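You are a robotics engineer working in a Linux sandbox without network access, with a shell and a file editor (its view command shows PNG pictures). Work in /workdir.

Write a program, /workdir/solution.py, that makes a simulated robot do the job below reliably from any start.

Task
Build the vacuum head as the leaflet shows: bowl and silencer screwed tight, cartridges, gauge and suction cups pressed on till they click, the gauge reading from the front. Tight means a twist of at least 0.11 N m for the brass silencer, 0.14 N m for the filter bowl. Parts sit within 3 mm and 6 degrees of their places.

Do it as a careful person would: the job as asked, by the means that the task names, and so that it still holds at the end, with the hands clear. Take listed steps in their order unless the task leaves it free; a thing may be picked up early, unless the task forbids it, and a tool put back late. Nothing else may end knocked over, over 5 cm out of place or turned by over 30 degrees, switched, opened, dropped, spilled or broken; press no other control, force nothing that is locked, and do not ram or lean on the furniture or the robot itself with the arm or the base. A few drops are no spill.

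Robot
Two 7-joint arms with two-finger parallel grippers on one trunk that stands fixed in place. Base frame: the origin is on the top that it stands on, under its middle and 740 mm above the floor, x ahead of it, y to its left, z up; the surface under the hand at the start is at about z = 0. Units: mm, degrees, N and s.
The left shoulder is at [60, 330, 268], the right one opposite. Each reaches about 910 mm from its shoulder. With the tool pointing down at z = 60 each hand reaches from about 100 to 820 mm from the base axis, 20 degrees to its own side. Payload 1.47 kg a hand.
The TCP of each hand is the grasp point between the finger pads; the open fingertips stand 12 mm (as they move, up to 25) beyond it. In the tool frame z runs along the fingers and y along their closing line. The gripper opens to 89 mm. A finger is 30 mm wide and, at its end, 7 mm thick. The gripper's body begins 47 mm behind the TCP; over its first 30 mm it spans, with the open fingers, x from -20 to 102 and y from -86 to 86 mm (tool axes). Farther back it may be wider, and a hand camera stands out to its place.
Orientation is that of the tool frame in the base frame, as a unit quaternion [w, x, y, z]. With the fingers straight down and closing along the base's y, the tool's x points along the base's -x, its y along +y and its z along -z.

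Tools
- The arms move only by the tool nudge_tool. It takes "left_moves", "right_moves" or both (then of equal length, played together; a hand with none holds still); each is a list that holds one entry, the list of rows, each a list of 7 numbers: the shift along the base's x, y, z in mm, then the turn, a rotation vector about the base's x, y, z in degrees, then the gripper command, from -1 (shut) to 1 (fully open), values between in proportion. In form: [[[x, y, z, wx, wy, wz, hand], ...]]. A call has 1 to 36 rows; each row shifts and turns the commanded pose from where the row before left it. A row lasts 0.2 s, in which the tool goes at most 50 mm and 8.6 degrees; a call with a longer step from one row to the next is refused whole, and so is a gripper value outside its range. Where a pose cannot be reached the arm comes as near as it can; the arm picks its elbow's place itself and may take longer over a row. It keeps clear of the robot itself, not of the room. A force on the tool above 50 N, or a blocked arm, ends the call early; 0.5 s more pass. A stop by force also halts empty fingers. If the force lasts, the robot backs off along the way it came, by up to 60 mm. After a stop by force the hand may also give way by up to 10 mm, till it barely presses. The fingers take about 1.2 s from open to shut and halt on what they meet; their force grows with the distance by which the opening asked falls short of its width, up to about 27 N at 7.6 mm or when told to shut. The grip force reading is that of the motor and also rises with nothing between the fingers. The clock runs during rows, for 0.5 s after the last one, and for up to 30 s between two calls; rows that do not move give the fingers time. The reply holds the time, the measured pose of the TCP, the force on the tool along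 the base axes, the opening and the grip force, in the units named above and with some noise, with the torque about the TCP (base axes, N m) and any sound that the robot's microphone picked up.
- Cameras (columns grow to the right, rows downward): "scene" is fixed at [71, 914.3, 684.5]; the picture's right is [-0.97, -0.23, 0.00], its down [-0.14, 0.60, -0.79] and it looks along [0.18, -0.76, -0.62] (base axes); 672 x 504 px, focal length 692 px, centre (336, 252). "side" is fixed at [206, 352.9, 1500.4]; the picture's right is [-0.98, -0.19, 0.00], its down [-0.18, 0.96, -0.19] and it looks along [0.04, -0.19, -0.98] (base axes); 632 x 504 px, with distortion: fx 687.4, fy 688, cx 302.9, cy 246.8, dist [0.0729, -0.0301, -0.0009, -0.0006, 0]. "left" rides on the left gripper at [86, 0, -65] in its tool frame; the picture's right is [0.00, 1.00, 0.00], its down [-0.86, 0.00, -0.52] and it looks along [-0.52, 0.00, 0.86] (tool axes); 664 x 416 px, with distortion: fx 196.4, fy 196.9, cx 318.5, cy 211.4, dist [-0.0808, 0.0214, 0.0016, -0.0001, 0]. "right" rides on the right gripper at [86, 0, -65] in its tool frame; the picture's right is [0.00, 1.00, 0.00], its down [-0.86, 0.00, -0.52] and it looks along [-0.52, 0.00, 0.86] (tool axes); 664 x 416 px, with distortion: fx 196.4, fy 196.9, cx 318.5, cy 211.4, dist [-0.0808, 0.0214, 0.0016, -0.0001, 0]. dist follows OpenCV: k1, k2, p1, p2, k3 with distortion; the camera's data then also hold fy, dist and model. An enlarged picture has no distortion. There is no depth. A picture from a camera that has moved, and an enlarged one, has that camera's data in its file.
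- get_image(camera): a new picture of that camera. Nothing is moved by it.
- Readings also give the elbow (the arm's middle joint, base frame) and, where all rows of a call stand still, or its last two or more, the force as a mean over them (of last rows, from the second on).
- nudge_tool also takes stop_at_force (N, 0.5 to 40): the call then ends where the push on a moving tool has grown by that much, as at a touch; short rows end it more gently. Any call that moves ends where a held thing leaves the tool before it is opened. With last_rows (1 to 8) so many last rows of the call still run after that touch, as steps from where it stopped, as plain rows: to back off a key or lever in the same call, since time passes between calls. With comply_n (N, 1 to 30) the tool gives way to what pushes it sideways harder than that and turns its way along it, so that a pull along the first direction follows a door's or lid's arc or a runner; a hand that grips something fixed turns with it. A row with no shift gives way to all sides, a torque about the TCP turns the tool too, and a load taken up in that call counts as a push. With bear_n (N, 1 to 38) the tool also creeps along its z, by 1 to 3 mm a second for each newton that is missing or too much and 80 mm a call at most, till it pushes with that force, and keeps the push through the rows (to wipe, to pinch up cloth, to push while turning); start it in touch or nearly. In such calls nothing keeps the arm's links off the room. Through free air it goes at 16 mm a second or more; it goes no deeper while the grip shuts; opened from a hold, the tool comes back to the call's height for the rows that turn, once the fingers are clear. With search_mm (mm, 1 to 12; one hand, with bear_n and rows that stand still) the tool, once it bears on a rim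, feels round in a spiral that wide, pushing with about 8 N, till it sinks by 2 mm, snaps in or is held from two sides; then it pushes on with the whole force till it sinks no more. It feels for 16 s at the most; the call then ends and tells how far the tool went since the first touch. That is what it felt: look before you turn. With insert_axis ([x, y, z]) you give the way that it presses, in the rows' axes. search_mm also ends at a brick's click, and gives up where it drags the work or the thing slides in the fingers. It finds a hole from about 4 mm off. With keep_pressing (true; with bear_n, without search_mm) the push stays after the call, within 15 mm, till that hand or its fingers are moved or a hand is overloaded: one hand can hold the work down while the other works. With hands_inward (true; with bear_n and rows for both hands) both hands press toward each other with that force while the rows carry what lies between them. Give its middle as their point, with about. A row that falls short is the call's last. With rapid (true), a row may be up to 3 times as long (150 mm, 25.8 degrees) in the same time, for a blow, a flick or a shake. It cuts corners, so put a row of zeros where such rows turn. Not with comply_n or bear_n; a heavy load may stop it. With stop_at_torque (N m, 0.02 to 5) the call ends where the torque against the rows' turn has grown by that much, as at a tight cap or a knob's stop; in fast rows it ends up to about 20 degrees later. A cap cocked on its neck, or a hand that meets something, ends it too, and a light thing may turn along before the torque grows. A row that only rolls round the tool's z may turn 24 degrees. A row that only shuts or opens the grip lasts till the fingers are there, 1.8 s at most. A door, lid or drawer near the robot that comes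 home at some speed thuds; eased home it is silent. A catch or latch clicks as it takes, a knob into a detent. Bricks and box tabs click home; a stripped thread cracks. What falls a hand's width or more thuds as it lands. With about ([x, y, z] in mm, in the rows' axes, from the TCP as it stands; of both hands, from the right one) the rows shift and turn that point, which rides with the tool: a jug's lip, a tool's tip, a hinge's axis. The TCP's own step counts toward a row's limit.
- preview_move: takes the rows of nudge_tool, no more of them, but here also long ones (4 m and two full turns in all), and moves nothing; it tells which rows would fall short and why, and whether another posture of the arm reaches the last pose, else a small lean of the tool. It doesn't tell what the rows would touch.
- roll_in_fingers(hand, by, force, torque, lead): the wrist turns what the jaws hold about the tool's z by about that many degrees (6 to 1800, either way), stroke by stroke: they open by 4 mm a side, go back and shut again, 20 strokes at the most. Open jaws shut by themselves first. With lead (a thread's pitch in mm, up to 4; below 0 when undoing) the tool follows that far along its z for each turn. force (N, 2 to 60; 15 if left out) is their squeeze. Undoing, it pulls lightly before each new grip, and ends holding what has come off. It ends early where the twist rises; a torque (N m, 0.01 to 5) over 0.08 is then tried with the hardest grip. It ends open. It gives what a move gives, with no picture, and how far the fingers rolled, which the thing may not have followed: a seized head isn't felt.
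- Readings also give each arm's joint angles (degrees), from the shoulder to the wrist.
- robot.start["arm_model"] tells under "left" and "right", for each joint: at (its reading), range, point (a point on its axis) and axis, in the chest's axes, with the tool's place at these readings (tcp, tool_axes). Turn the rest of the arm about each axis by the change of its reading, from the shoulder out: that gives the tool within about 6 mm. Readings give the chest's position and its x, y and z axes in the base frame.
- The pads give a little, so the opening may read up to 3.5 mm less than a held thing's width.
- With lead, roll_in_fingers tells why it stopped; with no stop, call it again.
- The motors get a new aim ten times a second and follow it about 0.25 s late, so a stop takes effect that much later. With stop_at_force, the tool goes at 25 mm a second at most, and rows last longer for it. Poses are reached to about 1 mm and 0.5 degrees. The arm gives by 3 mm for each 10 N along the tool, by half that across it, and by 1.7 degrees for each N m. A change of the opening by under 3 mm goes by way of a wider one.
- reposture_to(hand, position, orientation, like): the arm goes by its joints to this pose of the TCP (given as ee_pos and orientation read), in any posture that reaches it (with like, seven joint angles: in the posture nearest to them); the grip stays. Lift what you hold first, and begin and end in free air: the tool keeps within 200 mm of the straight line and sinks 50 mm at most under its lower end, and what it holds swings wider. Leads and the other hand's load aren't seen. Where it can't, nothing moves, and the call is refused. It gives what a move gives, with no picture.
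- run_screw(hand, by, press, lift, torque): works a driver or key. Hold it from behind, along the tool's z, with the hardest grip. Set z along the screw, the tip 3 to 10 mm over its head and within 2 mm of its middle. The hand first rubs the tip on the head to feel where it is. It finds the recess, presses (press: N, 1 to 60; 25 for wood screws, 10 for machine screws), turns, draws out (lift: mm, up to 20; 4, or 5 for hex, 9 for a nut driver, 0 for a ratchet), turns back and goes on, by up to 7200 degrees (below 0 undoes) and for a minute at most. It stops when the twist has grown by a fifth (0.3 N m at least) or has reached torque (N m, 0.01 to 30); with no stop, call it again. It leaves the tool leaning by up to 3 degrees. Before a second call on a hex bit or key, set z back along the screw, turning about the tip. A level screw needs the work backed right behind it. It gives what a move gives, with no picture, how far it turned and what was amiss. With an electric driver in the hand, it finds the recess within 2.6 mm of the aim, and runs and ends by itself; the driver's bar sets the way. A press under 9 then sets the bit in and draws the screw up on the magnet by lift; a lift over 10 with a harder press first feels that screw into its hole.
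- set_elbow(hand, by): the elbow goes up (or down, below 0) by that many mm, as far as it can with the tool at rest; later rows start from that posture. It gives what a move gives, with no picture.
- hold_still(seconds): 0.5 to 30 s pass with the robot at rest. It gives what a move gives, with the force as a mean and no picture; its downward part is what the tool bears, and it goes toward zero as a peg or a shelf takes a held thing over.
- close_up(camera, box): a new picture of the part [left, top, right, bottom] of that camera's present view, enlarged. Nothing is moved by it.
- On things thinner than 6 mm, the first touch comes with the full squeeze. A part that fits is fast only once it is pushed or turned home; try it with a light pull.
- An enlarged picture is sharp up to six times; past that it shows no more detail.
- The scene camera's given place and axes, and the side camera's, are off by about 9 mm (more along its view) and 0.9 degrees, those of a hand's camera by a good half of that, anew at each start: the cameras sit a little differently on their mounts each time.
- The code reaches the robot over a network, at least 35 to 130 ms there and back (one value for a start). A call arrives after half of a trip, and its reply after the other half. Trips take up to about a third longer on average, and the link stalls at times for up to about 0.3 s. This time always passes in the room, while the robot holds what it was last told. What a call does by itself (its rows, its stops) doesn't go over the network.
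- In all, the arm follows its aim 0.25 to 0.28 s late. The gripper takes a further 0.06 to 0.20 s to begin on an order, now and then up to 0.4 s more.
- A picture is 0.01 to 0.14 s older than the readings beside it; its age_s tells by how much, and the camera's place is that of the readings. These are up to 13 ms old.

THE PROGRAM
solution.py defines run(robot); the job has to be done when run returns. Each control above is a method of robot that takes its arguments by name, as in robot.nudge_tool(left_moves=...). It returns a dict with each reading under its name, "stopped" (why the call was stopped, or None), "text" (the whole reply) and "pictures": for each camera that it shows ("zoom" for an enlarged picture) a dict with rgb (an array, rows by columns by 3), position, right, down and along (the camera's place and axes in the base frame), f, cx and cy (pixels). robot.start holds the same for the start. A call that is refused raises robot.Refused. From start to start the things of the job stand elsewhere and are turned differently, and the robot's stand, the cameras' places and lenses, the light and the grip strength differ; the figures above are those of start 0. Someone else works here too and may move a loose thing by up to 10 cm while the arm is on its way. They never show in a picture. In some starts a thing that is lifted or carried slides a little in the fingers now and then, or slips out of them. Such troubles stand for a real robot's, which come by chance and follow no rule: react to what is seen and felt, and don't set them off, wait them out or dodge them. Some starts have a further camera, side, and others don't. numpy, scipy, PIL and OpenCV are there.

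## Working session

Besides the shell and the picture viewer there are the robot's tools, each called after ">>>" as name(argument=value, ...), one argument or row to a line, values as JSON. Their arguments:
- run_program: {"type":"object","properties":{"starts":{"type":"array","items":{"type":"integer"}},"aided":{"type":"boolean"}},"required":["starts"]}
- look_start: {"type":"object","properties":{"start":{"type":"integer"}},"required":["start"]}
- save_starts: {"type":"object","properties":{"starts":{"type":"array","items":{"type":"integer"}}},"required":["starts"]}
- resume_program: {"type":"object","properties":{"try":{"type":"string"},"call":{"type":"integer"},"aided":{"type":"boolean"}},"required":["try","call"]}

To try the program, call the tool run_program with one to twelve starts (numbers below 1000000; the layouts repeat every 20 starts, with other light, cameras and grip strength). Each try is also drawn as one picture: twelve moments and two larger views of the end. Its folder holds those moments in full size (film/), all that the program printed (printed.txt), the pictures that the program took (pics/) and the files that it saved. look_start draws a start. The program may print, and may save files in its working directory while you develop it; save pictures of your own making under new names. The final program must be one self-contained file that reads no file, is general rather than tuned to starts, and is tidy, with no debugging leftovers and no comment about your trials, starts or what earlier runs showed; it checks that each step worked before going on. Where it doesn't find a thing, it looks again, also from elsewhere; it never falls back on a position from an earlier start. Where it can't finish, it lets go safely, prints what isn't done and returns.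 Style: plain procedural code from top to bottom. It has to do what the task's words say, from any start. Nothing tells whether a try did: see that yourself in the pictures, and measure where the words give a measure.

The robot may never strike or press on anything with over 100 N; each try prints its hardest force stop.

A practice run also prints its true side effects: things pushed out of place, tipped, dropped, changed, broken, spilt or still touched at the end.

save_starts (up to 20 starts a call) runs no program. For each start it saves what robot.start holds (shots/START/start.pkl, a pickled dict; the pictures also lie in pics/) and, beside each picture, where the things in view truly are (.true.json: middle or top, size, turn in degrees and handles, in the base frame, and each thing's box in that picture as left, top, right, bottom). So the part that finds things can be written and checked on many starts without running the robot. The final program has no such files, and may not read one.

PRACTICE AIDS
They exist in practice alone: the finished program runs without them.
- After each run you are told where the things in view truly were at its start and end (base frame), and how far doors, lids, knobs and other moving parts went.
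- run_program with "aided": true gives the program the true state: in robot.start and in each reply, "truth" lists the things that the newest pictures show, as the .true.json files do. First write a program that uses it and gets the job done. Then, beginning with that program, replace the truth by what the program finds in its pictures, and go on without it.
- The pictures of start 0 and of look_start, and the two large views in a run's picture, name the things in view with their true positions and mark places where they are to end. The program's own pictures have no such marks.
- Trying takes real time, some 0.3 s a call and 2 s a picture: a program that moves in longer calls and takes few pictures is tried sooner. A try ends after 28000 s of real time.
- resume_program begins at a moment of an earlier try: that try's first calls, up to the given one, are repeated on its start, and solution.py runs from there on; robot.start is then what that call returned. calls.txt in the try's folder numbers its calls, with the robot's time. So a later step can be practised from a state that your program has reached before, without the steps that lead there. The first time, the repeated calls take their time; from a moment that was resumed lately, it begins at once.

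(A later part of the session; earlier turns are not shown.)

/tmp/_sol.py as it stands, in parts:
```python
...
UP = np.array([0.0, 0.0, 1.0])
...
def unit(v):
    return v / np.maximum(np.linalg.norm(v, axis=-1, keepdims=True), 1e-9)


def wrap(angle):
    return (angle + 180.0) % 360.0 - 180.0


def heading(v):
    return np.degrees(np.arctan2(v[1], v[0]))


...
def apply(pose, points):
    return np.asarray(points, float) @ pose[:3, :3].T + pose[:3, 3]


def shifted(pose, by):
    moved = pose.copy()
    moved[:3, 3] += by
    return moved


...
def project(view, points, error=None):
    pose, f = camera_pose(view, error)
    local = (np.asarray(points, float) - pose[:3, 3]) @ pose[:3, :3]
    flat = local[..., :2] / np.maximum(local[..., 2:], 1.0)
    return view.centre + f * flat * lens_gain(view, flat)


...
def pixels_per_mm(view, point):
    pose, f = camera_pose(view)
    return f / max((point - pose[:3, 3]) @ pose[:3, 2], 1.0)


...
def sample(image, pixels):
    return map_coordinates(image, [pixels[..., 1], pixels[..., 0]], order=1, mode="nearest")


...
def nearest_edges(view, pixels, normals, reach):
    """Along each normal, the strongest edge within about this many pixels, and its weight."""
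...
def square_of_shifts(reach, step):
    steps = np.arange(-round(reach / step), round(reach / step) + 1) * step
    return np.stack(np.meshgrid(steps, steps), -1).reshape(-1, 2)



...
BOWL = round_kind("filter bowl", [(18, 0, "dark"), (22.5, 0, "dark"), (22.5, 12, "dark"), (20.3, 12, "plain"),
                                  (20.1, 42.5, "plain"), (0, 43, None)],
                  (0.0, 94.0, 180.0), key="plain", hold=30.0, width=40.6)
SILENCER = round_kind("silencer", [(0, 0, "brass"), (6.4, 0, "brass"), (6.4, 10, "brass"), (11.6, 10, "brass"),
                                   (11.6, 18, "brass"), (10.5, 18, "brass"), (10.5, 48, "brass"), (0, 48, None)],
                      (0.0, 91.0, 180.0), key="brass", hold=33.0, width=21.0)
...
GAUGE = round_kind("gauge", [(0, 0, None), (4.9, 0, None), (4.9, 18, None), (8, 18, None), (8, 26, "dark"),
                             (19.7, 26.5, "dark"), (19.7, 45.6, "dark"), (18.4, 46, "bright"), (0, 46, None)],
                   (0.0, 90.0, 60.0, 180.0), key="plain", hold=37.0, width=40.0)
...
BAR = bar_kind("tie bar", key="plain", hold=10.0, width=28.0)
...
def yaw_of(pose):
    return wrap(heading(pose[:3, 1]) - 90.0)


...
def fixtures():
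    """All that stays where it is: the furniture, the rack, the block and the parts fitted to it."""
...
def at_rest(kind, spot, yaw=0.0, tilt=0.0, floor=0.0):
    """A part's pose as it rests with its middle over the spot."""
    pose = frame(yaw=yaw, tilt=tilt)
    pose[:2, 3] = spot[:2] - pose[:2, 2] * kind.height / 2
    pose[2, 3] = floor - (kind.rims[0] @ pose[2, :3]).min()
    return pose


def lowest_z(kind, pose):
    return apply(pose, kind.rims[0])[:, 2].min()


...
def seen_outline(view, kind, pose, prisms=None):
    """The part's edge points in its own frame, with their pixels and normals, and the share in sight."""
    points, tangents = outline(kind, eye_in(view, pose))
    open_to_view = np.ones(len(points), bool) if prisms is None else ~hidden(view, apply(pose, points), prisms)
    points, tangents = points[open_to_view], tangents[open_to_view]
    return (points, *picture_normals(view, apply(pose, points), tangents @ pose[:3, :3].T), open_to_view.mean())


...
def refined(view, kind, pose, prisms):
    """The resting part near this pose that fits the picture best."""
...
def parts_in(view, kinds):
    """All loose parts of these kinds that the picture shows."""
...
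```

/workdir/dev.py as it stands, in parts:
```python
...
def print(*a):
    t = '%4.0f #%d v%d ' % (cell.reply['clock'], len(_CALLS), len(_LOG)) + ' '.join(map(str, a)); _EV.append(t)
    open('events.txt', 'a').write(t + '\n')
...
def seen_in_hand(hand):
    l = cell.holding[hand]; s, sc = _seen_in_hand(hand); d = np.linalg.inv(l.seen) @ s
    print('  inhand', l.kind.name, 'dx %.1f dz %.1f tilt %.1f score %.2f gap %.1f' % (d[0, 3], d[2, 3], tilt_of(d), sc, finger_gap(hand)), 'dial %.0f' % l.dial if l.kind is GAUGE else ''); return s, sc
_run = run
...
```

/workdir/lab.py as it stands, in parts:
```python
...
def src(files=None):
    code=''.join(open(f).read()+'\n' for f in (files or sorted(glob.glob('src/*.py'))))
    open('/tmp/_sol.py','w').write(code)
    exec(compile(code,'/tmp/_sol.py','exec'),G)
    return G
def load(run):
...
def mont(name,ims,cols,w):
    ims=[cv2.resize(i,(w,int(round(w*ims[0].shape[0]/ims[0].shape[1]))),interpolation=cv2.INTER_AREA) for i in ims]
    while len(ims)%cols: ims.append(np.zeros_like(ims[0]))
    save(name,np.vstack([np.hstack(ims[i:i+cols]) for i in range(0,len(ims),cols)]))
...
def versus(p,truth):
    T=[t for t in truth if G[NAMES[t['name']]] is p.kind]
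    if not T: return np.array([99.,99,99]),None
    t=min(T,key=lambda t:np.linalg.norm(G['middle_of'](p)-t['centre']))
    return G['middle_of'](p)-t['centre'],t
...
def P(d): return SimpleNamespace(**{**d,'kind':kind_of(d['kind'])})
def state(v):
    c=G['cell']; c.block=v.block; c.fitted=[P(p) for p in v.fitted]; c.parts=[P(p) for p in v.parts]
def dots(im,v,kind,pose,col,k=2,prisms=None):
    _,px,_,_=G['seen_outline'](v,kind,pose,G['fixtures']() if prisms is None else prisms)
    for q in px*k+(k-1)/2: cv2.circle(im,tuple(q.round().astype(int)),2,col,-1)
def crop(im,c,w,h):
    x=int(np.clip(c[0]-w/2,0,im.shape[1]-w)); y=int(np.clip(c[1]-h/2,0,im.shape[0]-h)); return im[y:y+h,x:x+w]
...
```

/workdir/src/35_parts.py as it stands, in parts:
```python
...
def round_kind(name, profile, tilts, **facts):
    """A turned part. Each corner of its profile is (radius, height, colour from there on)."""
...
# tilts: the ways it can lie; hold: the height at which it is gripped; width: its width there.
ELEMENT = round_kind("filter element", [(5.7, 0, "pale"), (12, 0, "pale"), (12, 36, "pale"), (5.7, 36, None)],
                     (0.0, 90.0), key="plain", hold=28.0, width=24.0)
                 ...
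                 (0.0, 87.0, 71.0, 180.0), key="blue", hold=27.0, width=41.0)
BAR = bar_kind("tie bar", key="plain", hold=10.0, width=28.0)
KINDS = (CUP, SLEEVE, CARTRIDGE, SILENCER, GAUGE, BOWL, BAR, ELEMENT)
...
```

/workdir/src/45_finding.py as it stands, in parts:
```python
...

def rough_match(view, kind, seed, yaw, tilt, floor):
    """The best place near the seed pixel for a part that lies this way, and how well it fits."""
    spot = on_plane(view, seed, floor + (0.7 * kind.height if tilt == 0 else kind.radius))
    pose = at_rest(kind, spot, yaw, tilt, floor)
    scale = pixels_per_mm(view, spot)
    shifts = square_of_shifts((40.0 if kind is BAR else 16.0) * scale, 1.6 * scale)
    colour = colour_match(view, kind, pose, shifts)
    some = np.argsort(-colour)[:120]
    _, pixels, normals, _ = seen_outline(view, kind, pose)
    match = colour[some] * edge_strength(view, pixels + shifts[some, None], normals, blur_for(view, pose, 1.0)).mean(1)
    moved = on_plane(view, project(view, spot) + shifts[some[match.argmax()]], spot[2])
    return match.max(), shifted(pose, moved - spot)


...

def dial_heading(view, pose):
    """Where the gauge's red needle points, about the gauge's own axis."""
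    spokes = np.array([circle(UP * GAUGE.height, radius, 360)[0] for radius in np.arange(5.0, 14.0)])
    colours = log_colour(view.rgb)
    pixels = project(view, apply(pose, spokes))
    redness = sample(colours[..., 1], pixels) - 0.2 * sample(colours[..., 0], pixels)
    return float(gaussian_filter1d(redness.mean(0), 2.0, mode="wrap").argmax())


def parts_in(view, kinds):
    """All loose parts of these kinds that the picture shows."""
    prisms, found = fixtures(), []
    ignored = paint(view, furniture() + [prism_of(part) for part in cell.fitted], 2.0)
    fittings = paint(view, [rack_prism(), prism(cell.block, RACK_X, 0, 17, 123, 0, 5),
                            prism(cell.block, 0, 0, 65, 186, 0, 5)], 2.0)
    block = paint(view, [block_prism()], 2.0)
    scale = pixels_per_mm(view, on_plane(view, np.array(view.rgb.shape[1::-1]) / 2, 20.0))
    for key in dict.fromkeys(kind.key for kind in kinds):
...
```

```bash
cd /workdir; cat > /tmp/a.py <<'E'
from lab import *
src(); globals().update(G)
import collections
for run in ('009_start0','009_start8'):
    V,d=load(run)
    for k,v in enumerate(V):
        if not v.holding or V[k-1].holding: continue
        h=P(v.holding); u=V[k-2]; state(u)
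        if h.kind not in (BAR,BOWL,SILENCER): continue
        pose=v.tool@h.held
        f=min(parts_in(u,[h.kind]),key=lambda p:np.linalg.norm(p.pose[:3,3]-pose[:3,3]))
        Rt=u.tool[:3,:3].T
        e,t=versus(f,u.truth); g=refined(u,h.kind,f.pose,fixtures()); g2=refined(u,h.kind,g.pose,fixtures())
        print(h.kind.name,'found',Rt@e,'%.2f'%f.score,'again',Rt@versus(g,u.truth)[0],Rt@versus(g2,u.truth)[0],'%.2f'%g2.score,'nominal',Rt@versus(SimpleNamespace(kind=h.kind,pose=pose),u.truth)[0],'moved',np.array(versus(SimpleNamespace(kind=h.kind,pose=pose),v.truth)[1]['centre'])-t['centre'])
E
python3 - < /tmp/a.py
```

```text
silencer found [ 1.6  0.1 -0. ] 0.47 again [ 1.9   0.06 -0.01] [ 1.91  0.08 -0.01] 0.45 nominal [ 1.6   0.08 -0.  ] moved [0. 0. 0.]
filter bowl found [2.36 1.05 0.49] 0.53 again [2.54 1.05 0.49] [2.54 1.07 0.49] 0.52 nominal [2.36 1.27 0.49] moved [ 0. -1.  0.]
tie bar found [ 1.38 -0.02  0.01] 0.72 again [ 0.21 -0.    0.  ] [ 0.21 -0.    0.  ] 0.81 nominal [1.38 0.27 0.01] moved [0. 0. 0.]
tie bar found [ 1.72 -0.29 -0.  ] 0.64 again [-0.2  -0.28 -0.  ] [-0.18 -0.27 -0.  ] 0.77 nominal [ 1.72 -0.15 -0.  ] moved [0. 0. 0.]
silencer found [ 0.81  0.24 -0.  ] 0.49 again [ 1.02  0.22 -0.  ] [ 0.99  0.24 -0.  ] 0.51 nominal [ 0.81 -0.47 -0.  ] moved [0. 0. 0.]
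filter bowl found [ 1.86 -0.01  0.5 ] 0.57 again [1.9 0.  0.5] [ 1.9  -0.01  0.5 ] 0.57 nominal [1.86 0.11 0.5 ] moved [0. 0. 0.]
tie bar found [ 0.69 -0.14  0.  ] 0.78 again [-0.11 -0.15 -0.  ] [-0.11 -0.15 -0.  ] 0.84 nominal [ 0.69 -0.01  0.  ] moved [0. 0. 0.]
tie bar found [ 3.53  1.55 -0.97] 0.46 again [ 2.12  1.57 -0.59] [ 1.19  1.57 -0.33] 0.60 nominal [ 3.53  1.   -0.97] moved [ 0. -1.  0.]
```

```bash
cd /workdir; cat > /tmp/a.py <<'E'
from lab import *
src(); globals().update(G)
ims=[]
for run in ('009_start8','009_start9'):
    V,d=load(run); done=set()
    for k,v in enumerate(V):
        if not v.holding or V[k-1].holding: continue
        h=P(v.holding)
        if h.kind in done or h.kind in (BAR,GAUGE): continue
        done.add(h.kind)
        u=V[k-1]; state(u); pose=v.tool@h.held
        e,t=versus(SimpleNamespace(kind=h.kind,pose=pose),u.truth)
        p0=at_rest(h.kind,np.array(t['centre']),yaw_of(pose),0,round(lowest_z(h.kind,pose)))
        im=cv2.resize(np.clip(u.rgb*1.35,0,255).astype(np.uint8),None,fx=3,fy=3,interpolation=cv2.INTER_CUBIC)
        dots(im,u,h.kind,p0,(255,255,0),3)
        print(h.kind.name,pixels_per_mm(u,p0[:3,3]),t['size'])
        ims.append(crop(im,project(u,apply(p0,UP*h.kind.height*.6))*3,720,860))
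mont('/tmp/m.png',ims[:6]+ims[6:],6,330)
mont('/tmp/m.png',[ims[i] for i in (1,2,3,5,7,8,6,10)],4,480)
E
rm -f /tmp/m.png; python3 - < /tmp/a.py
```

```text
filter element 3.4747519094656463 [24.0, 24.0, 36.0]
silencer 3.3586213869400146 [25.0, 22.0, 48.0]
filter bowl 3.3286424493673974 [45.0, 45.0, 43.0]
cartridge 3.396897566523149 [21.0, 21.0, 43.0]
sleeve 3.4266981465893265 [22.0, 22.0, 40.0]
suction cup 3.336624379818361 [41.0, 41.0, 42.0]
filter element 3.4906453801329484 [24.0, 24.0, 36.0]
silencer 3.3159326874275656 [25.0, 22.0, 48.0]
filter bowl 3.345409854494957 [45.0, 45.0, 43.0]
cartridge 3.416746749729758 [21.0, 21.0, 43.0]
sleeve 3.445220571771796 [22.0, 22.0, 40.0]
suction cup 3.3727950345620057 [41.0, 41.0, 42.0]
```

View /tmp/m.png

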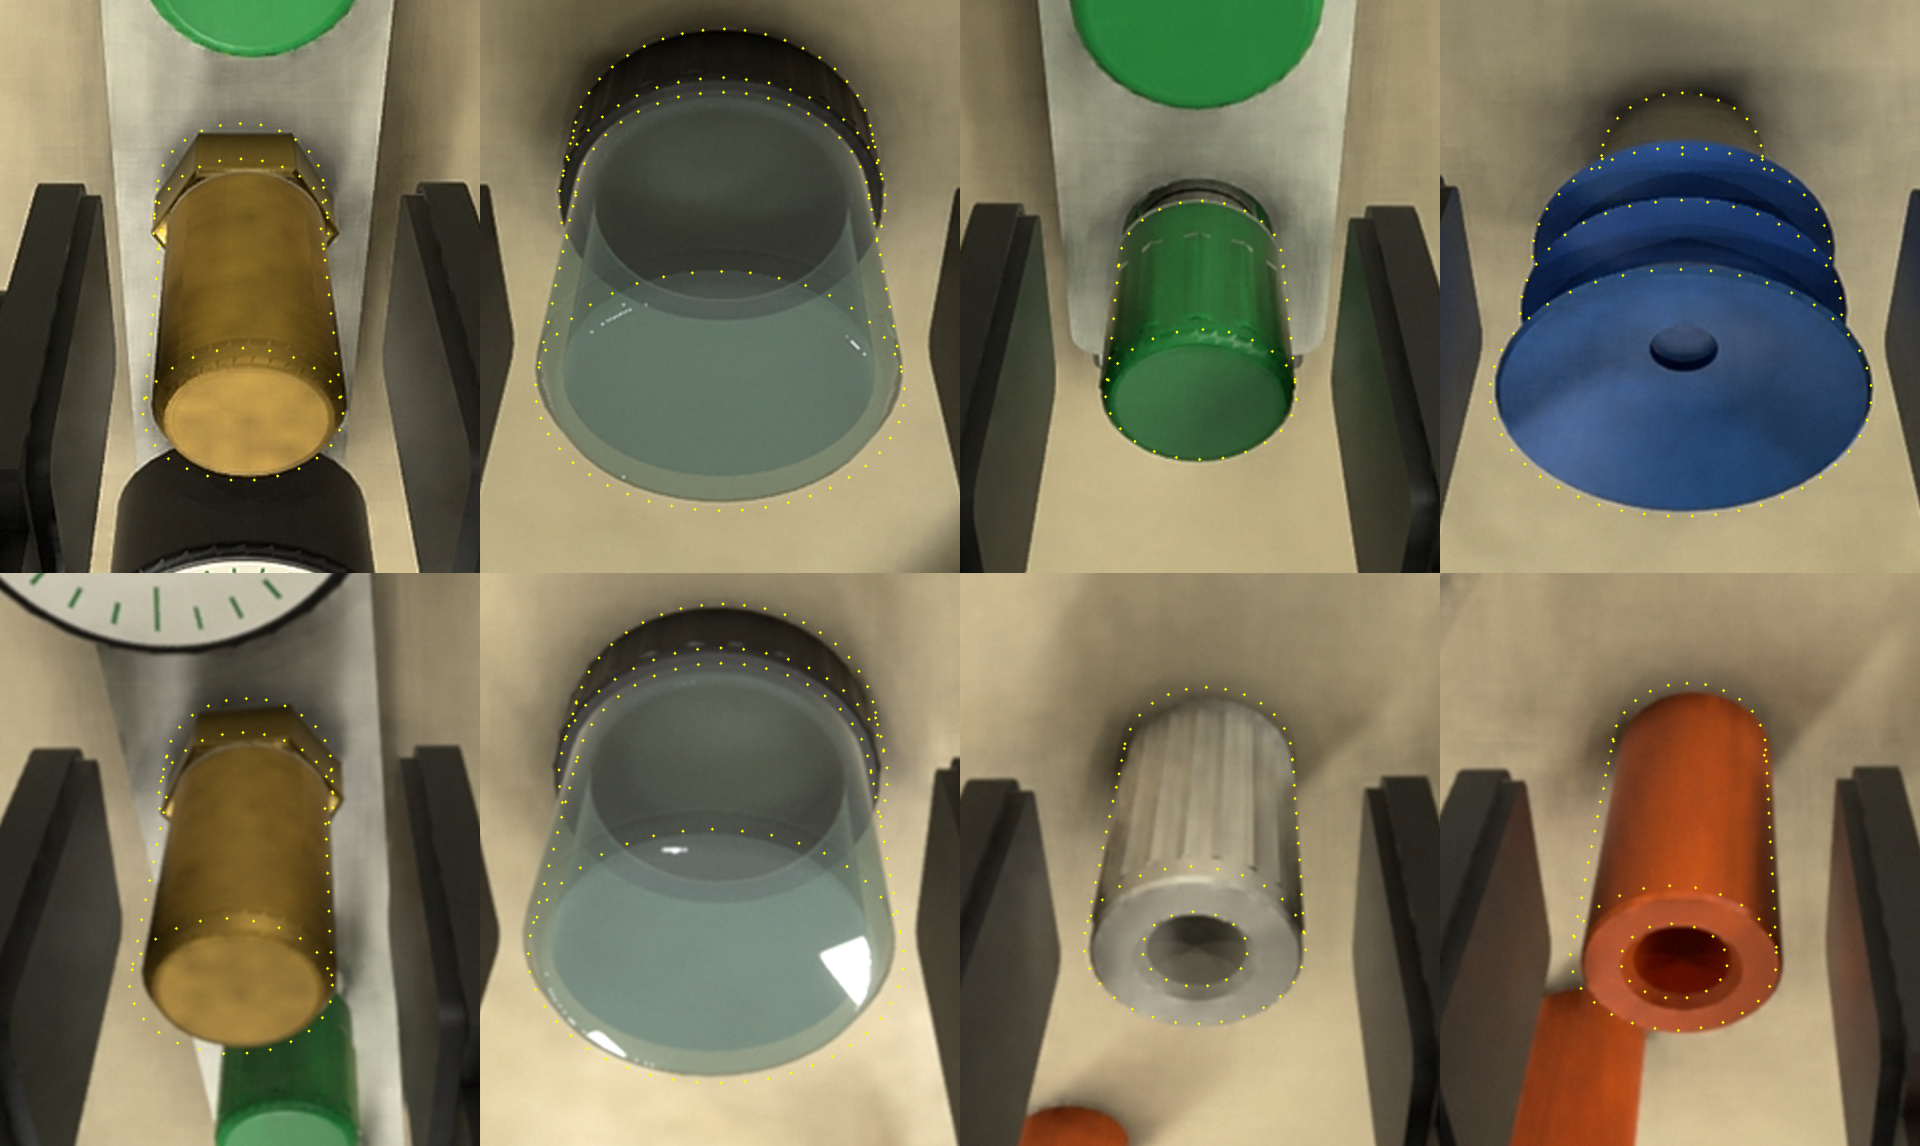

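```bash
cd /workdir; python3 - <<'E'
import re
p='src/35_parts.py'; s=open(p).read()
a=s.index('ELEMENT = round_kind'); b=s.index('BAR = bar_kind')
s=s[:a]+'''ELEMENT = round_kind("filter element", [(6.2, 0, "pale"), (11.8, 0, "pale"), (11.8, 36, "pale"), (6.2, 36, None)],
                     (0.0, 90.0), key="plain", hold=28.0, width=24.0)
BOWL = round_kind("filter bowl", [(18, 0, "dark"), (22.4, 0, "dark"), (22.4, 12, "dark"), (20.3, 12, "plain"),
                                  (20.1, 39, "plain"), (19.2, 42.2, "plain"), (0, 43, None)],
                  (0.0, 94.0, 180.0), key="plain", hold=30.0, width=40.6)
SILENCER = round_kind("silencer", [(0, 0, "brass"), (6.4, 0, "brass"), (6.4, 10, "brass"), (11.5, 10, "brass"),
                                   (11.5, 17, "brass"), (10.5, 17, "brass"), (10.4, 45, "brass"), (9, 48, "brass"),
                                   (0, 48, None)],
                      (0.0, 91.0, 180.0), key="brass", hold=33.0, width=21.0)
CARTRIDGE = round_kind("cartridge", [(0, 0, "pale"), (7, 0.4, "pale"), (8, 4, "pale"), (8, 21.5, "green"),
                                     (10.4, 21.8, "green"), (10.4, 40, "green"), (9.5, 43, "green"), (0, 43, None)],
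                       (0.0, 90.0, 180.0), key="green", hold=35.0, width=21.0)
GAUGE = round_kind("gauge", [(0, 0, None), (4.9, 0, None), (4.9, 18, None), (8, 18, None), (8, 26, "dark"),
                             (19.7, 26.5, "dark"), (19.7, 45.6, "dark"), (18.4, 46, "bright"), (0, 46, None)],
                   (0.0, 90.0, 60.0, 180.0), key="plain", hold=37.0, width=40.0)
SLEEVE = round_kind("sleeve", [(6.5, 0, "orange"), (10.8, 0, "orange"), (10.8, 40, "orange"), (6.5, 40, None)],
                    (0.0, 90.0), key="orange", hold=30.0, width=22.0)
CUP = round_kind("suction cup", [(4.7, 0, "plain"), (12, 0, "plain"), (12, 14, "blue"), (12.5, 17, "blue"),
                                 (19.1, 21.7, "blue"), (12.5, 26.5, "blue"), (19.1, 31, "blue"),
                                 (12.5, 35.5, "blue"), (20.3, 42.2, "blue"), (0, 42.2, None)],
                 (0.0, 87.0, 71.0, 180.0), key="blue", hold=27.0, width=41.0)
'''+s[b:]
open(p,'w').write(s)
E
cat > /tmp/a.py <<'E'
from lab import *
src(); globals().update(G)
import collections
data=collections.defaultdict(list)
for run in ('009_start0','009_start4','009_start8','009_start9'):
    V,d=load(run)
    for k,v in enumerate(V):
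        if not v.holding or V[k-1].holding: continue
        h=P(v.holding); kind=h.kind
        for u in V[k-2:k]:
            state(u); pose=v.tool@h.held
            e,t=versus(SimpleNamespace(kind=kind,pose=pose),u.truth)
            p0=at_rest(kind,np.array(t['centre']),yaw_of(pose),0,round(lowest_z(kind,pose)))
            p=refined(u,kind,p0,fixtures()); p=refined(u,kind,p.pose,fixtures())
            pts,px,nm,_=seen_outline(u,kind,p.pose,fixtures()); sc=pixels_per_mm(u,p.pose[:3,3])
            ed,w=nearest_edges(u,px,nm,1.2*sc)
            res=((ed-px)*nm).sum(1)/sc
            J=lambda dv:((project(u,apply(p.pose,pts+0.1*dv))-px)*nm).sum(1)/sc/0.1
            rad=unit(pts*[1,1,0])
            data[kind].append(dict(pts=pts,res=res,w=w,Jx=J(np.array([1,0,0.])),Jy=J(np.array([0,1,0.])),Jr=J(rad),Jz=J(UP),e=(np.linalg.inv(p.pose)@p0)[:2,3],score=p.score,et=u.tool[:3,:3].T@(p.pose-p0)[:3,3]))
for kind,D in data.items():
    print(kind.name,len(D),'score %.2f'%np.mean([x['score'] for x in D]),'err',np.mean([x['et'] for x in D],0)[:2],np.std([x['et'] for x in D],0)[:2])
    if kind is BAR: continue
    rims=sorted(set(map(tuple,np.c_[np.hypot(*kind.rims[0][:,:2].T),kind.rims[0][:,2]].round(2))))
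    A=[];b=[];W=[];n=2*len(rims)+1;cnt=np.zeros(len(rims));ws=np.zeros(len(rims))
    for i,x in enumerate(D):
        rz=np.c_[np.hypot(*x['pts'][:,:2].T),x['pts'][:,2]].round(2)
        for j in range(len(rz)):
            row=np.zeros(n+2*len(D)); row[n+2*i]=x['Jx'][j]; row[n+2*i+1]=x['Jy'][j]
            if tuple(rz[j]) in rims:
                k=rims.index(tuple(rz[j])); row[2*k]=x['Jr'][j]; row[2*k+1]=x['Jz'][j]; cnt[k]+=1; ws[k]+=x['w'][j]
            else: row[n-1]=x['Jr'][j]
            A.append(row);b.append(x['res'][j]);W.append(x['w'][j])
    A,b,W=map(np.array,(A,b,W))
    Pm=np.diag([0.3]*n+[1.0]*(2*len(D))); pb=np.r_[np.zeros(n),np.concatenate([x['e'] for x in D])]
    sol=np.zeros(A.shape[1])
    for it in range(15):
        r=b-A@sol; w=W/np.sqrt(1+(r/0.2)**2)
        sol=np.linalg.lstsq(np.r_[A*w[:,None],Pm],np.r_[b*w,Pm@pb],rcond=None)[0]
    for k,rz in enumerate(rims):
        if cnt[k]>10: print('   ',np.array(rz),'->',np.array(rz)+sol[2*k:2*k+2],int(cnt[k]),'w %.2f'%(ws[k]/cnt[k]))
    print('    walls',round(sol[n-1],2))
E
python3 - < /tmp/a.py
```

```text
filter element 8 score 0.52 err [0.14 0.16] [1.01 0.26]
    [ 6.2 36. ] -> [ 6.44 36.54] 128 w 0.98
    [11.8  0. ] -> [11.78 -0.02] 110 w 0.97
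    [11.8 36. ] -> [11.74 35.62] 216 w 1.00
    walls 0.2
silencer 8 score 0.59 err [-0.27  0.34] [0.7  0.25]
    [ 9. 48.] -> [ 8.97 47.82] 176 w 0.99
    [11.5 10. ] -> [11.11 10.02] 111 w 0.99
    [11.5 17. ] -> [11.29 17.78] 130 w 0.99
    walls 0.03
filter bowl 8 score 0.59 err [0.17 0.33] [0.35 0.91]
    [19.2 42.2] -> [19.21 41.74] 336 w 0.93
    [20.3 12. ] -> [20.68 11.9 ] 166 w 0.96
    [22.4  0. ] -> [22.64  0.48] 176 w 1.00
    [22.4 12. ] -> [22.34 12.25] 218 w 1.00
    walls 0.32
cartridge 16 score 0.63 err [-0.2  0.1] [0.64 0.4 ]
    [ 9.5 43. ] -> [ 9.35 43.18] 368 w 0.99
    [10.4 21.8] -> [10.5  21.56] 204 w 1.00
    walls 0.17
gauge 8 score 0.65 err [-0.06  0.03] [0.62 0.47]
    [18.4 46. ] -> [18.15 46.18] 320 w 1.00
    [19.7 26.5] -> [19.77 27.84] 160 w 1.00
    [19.7 45.6] -> [19.73 45.33] 344 w 0.98
    walls 0.13
sleeve 32 score 0.76 err [-0.09  0.5 ] [0.87 0.59]
    [ 6.5 40. ] -> [ 6.42 40.23] 544 w 0.96
    [10.8  0. ] -> [10.86  0.73] 417 w 1.00
    [10.8 40. ] -> [10.82 39.76] 800 w 0.99
    walls 0.07
tie bar 16 score 0.78 err [0.09 0.09] [0.44 0.52]
suction cup 28 score 0.71 err [0.55 0.22] [0.46 0.46]
    [12.  0.] -> [11.98 -0.02] 334 w 0.91
    [19.1 21.7] -> [19.4  20.75] 600 w 1.00
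    [19.1 31. ] -> [19.4  30.77] 675 w 0.89
    [20.3 42.2] -> [20.39 41.79] 1232 w 1.00
    walls 0.05
```

```bash
cd /workdir; python3 - <<'E'
p='src/35_parts.py'; s=open(p).read()
a=s.index('ELEMENT = round_kind'); b=s.index('BAR = bar_kind')
s=s[:a]+'''ELEMENT = round_kind("filter element", [(6.4, 0, "pale"), (11.9, 0, "pale"), (11.9, 35.7, "pale"), (6.4, 36, None)],
                     (0.0, 90.0), key="plain", hold=28.0, width=24.0)
BOWL = round_kind("filter bowl", [(18, 0, "dark"), (22.6, 0.4, "dark"), (22.4, 12.2, "dark"), (20.6, 12.2, "plain"),
                                  (20.4, 39, "plain"), (19.2, 41.8, "plain"), (0, 43, None)],
                  (0.0, 94.0, 180.0), key="plain", hold=30.0, width=40.6)
SILENCER = round_kind("silencer", [(0, 0, "brass"), (6.4, 0, "brass"), (6.4, 10, "brass"), (11.3, 10, "brass"),
                                   (11.3, 17.8, "brass"), (10.4, 17.8, "brass"), (10.4, 45, "brass"),
                                   (9, 47.9, "brass"), (0, 48, None)],
                      (0.0, 91.0, 180.0), key="brass", hold=33.0, width=21.0)
CARTRIDGE = round_kind("cartridge", [(0, 0, "pale"), (7, 0.4, "pale"), (8, 4, "pale"), (8, 21.5, "green"),
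                                     (10.5, 21.6, "green"), (10.5, 40, "green"), (9.4, 43, "green"), (0, 43, None)],
                       (0.0, 90.0, 180.0), key="green", hold=35.0, width=21.0)
GAUGE = round_kind("gauge", [(0, 0, None), (4.9, 0, None), (4.9, 18, None), (8, 18, None), (8, 26, "dark"),
                             (19.8, 27.6, "dark"), (19.8, 45.4, "dark"), (18.2, 46, "bright"), (0, 46, None)],
                   (0.0, 90.0, 60.0, 180.0), key="plain", hold=37.0, width=40.0)
SLEEVE = round_kind("sleeve", [(6.4, 0, "orange"), (10.9, 0.5, "orange"), (10.9, 39.7, "orange"), (6.4, 40, None)],
                    (0.0, 90.0), key="orange", hold=30.0, width=22.0)
CUP = round_kind("suction cup", [(4.7, 0, "plain"), (12, 0, "plain"), (12, 14, "blue"), (12.5, 16.5, "blue"),
                                 (19.4, 20.9, "blue"), (12.5, 26, "blue"), (19.4, 30.8, "blue"),
                                 (12.5, 35.5, "blue"), (20.4, 41.9, "blue"), (0, 42, None)],
                 (0.0, 87.0, 71.0, 180.0), key="blue", hold=27.0, width=41.0)
'''+s[b:]
open(p,'w').write(s)

p='src/45_finding.py'; s=open(p).read()
a=s.index('def dial_heading'); b=s.index('def parts_in')
s=s[:a]+'''def dial_heading(view, pose):
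    """Where the gauge's red needle points, about the gauge's own axis."""
    face = square_of_shifts(16.0, 0.2)
    face = face[np.linalg.norm(face, axis=1) < 16.0]
    pixels = project(view, apply(pose, np.column_stack([face, np.full(len(face), GAUGE.height)])))
    colours = view.rgb.astype(np.float32)
    redness = sample(colours[..., 0], pixels) - sample(colours[..., 1], pixels)
    redness -= np.median(redness)
    weights = np.maximum(redness - 0.4 * redness.max(), 1e-9)
    along = np.linalg.eigh(np.cov(face.T, aweights=weights))[1][:, 1]
    return heading(along * np.sign(along @ (weights @ face)))


'''+s[b:]
s=s.replace('''def rough_match(''','''def pinpointed(view, part):
    """Like refined, but tried from all sides, so that no neighbouring edge is taken for the right one."""
    prisms = fixtures()
    return max((refined(view, part.kind, shifted(part.pose, [*shift, 0.0]), prisms)
                for shift in square_of_shifts(1.5, 1.5)), key=lambda found: found.score)


def rough_match(''')
open(p,'w').write(s)
E
cat > /tmp/a.py <<'E'
from lab import *
src(); globals().update(G)
import collections
R=collections.defaultdict(list)
for run in ('009_start0','009_start4','009_start8','009_start9'):
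    V,d=load(run)
    for k,v in enumerate(V):
        if v.truth and v.tag[:4] in('pick','seen','over'):
            state(v)
            for t in v.truth:
                if t['name']=='vacuum gauge' and np.linalg.norm(np.array(t['centre'])-v.target)<30:
                    p0=at_rest(GAUGE,np.array(t['centre']),0,0,t['foot_top_z'][0]); p=refined(v,GAUGE,p0,None)
                    print(run,k,v.tag[:14],t['yaw'],'%.1f'%wrap(dial_heading(v,p.pose)+yaw_of(p.pose)-t['yaw']-90), '%.1f'%wrap(dial_heading(v,shifted(p.pose,[1.5,1.5,0]))+yaw_of(p.pose)-t['yaw']-90))
        if not v.holding or V[k-1].holding: continue
        h=P(v.holding); u=V[k-1]; state(u)
        pose=v.tool@h.held
        p0=at_rest(h.kind,apply(pose,UP*h.kind.height/2),yaw_of(pose),0,round(lowest_z(h.kind,pose)))
        p=pinpointed(u,SimpleNamespace(kind=h.kind,pose=p0))
        e,t=versus(p,u.truth)
        R[h.kind.name].append(list((u.tool[:3,:3].T@e)[:2])+[p.score])
for k,r in sorted(R.items()): print('%-16s'%k,len(r),np.mean(r,0),np.std(r,0),np.abs(r).max(0))
E
python3 - < /tmp/a.py
```

```text
009_start0 37 pick<carry_out -90.0 -135.0 -135.0
009_start0 38 pick<carry_out -90.0 -134.8 -134.8
009_start0 39 seen_in_hand<s -90.0 -134.6 -134.6
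009_start0 40 seen_in_hand<s -92.0 -135.0 -135.0
009_start0 41 seen_over_seat -92.0 -135.0 -135.0
009_start4 37 pick<carry_out -90.0 -135.0 -135.0
009_start4 38 pick<carry_out -90.0 -134.9 -134.9
009_start4 39 seen_in_hand<s -90.0 -134.9 -134.9
009_start4 40 seen_in_hand<s -88.0 -134.7 -134.8
009_start4 41 seen_over_seat -85.0 -135.0 -135.0
009_start8 37 pick<carry_out -90.0 -134.9 -134.9
009_start8 38 pick<carry_out -90.0 -134.9 -134.9
009_start8 39 seen_in_hand<s -90.0 -135.1 -135.1
009_start8 40 seen_in_hand<s -94.0 -135.1 -135.1
009_start8 41 seen_over_seat -93.0 -134.7 -134.7
009_start9 40 pick<carry_out -90.0 -134.9 -134.9
009_start9 41 pick<carry_out -90.0 -135.0 -135.0
009_start9 42 seen_in_hand<s -90.0 -134.5 -134.5
009_start9 43 seen_in_hand<s -89.0 -134.2 -134.2
009_start9 44 seen_over_seat -84.0 -135.5 -135.4
cartridge        8 [-0.33  0.16  0.68] [0.68 0.32 0.03] [1.37 0.55 0.73]
filter bowl      4 [-0.06  0.35  0.61] [0.3  0.91 0.02] [0.41 1.35 0.64]
filter element   4 [-0.03  0.17  0.43] [0.87 0.31 0.06] [1.24 0.45 0.51]
gauge            4 [0.02 0.06 0.73] [0.68 0.53 0.01] [0.9  0.71 0.75]
silencer         4 [-0.21  0.44  0.61] [0.8  0.24 0.02] [1.04 0.71 0.62]
sleeve           16 [-0.17  0.52  0.73] [0.87 0.65 0.02] [1.53 1.35 0.76]
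suction cup      14 [0.11 0.27 0.74] [0.45 0.44 0.01] [0.85 1.25 0.76]
tie bar          8 [0.19 0.06 0.75] [0.38 0.45 0.04] [0.78 1.16 0.82]
```

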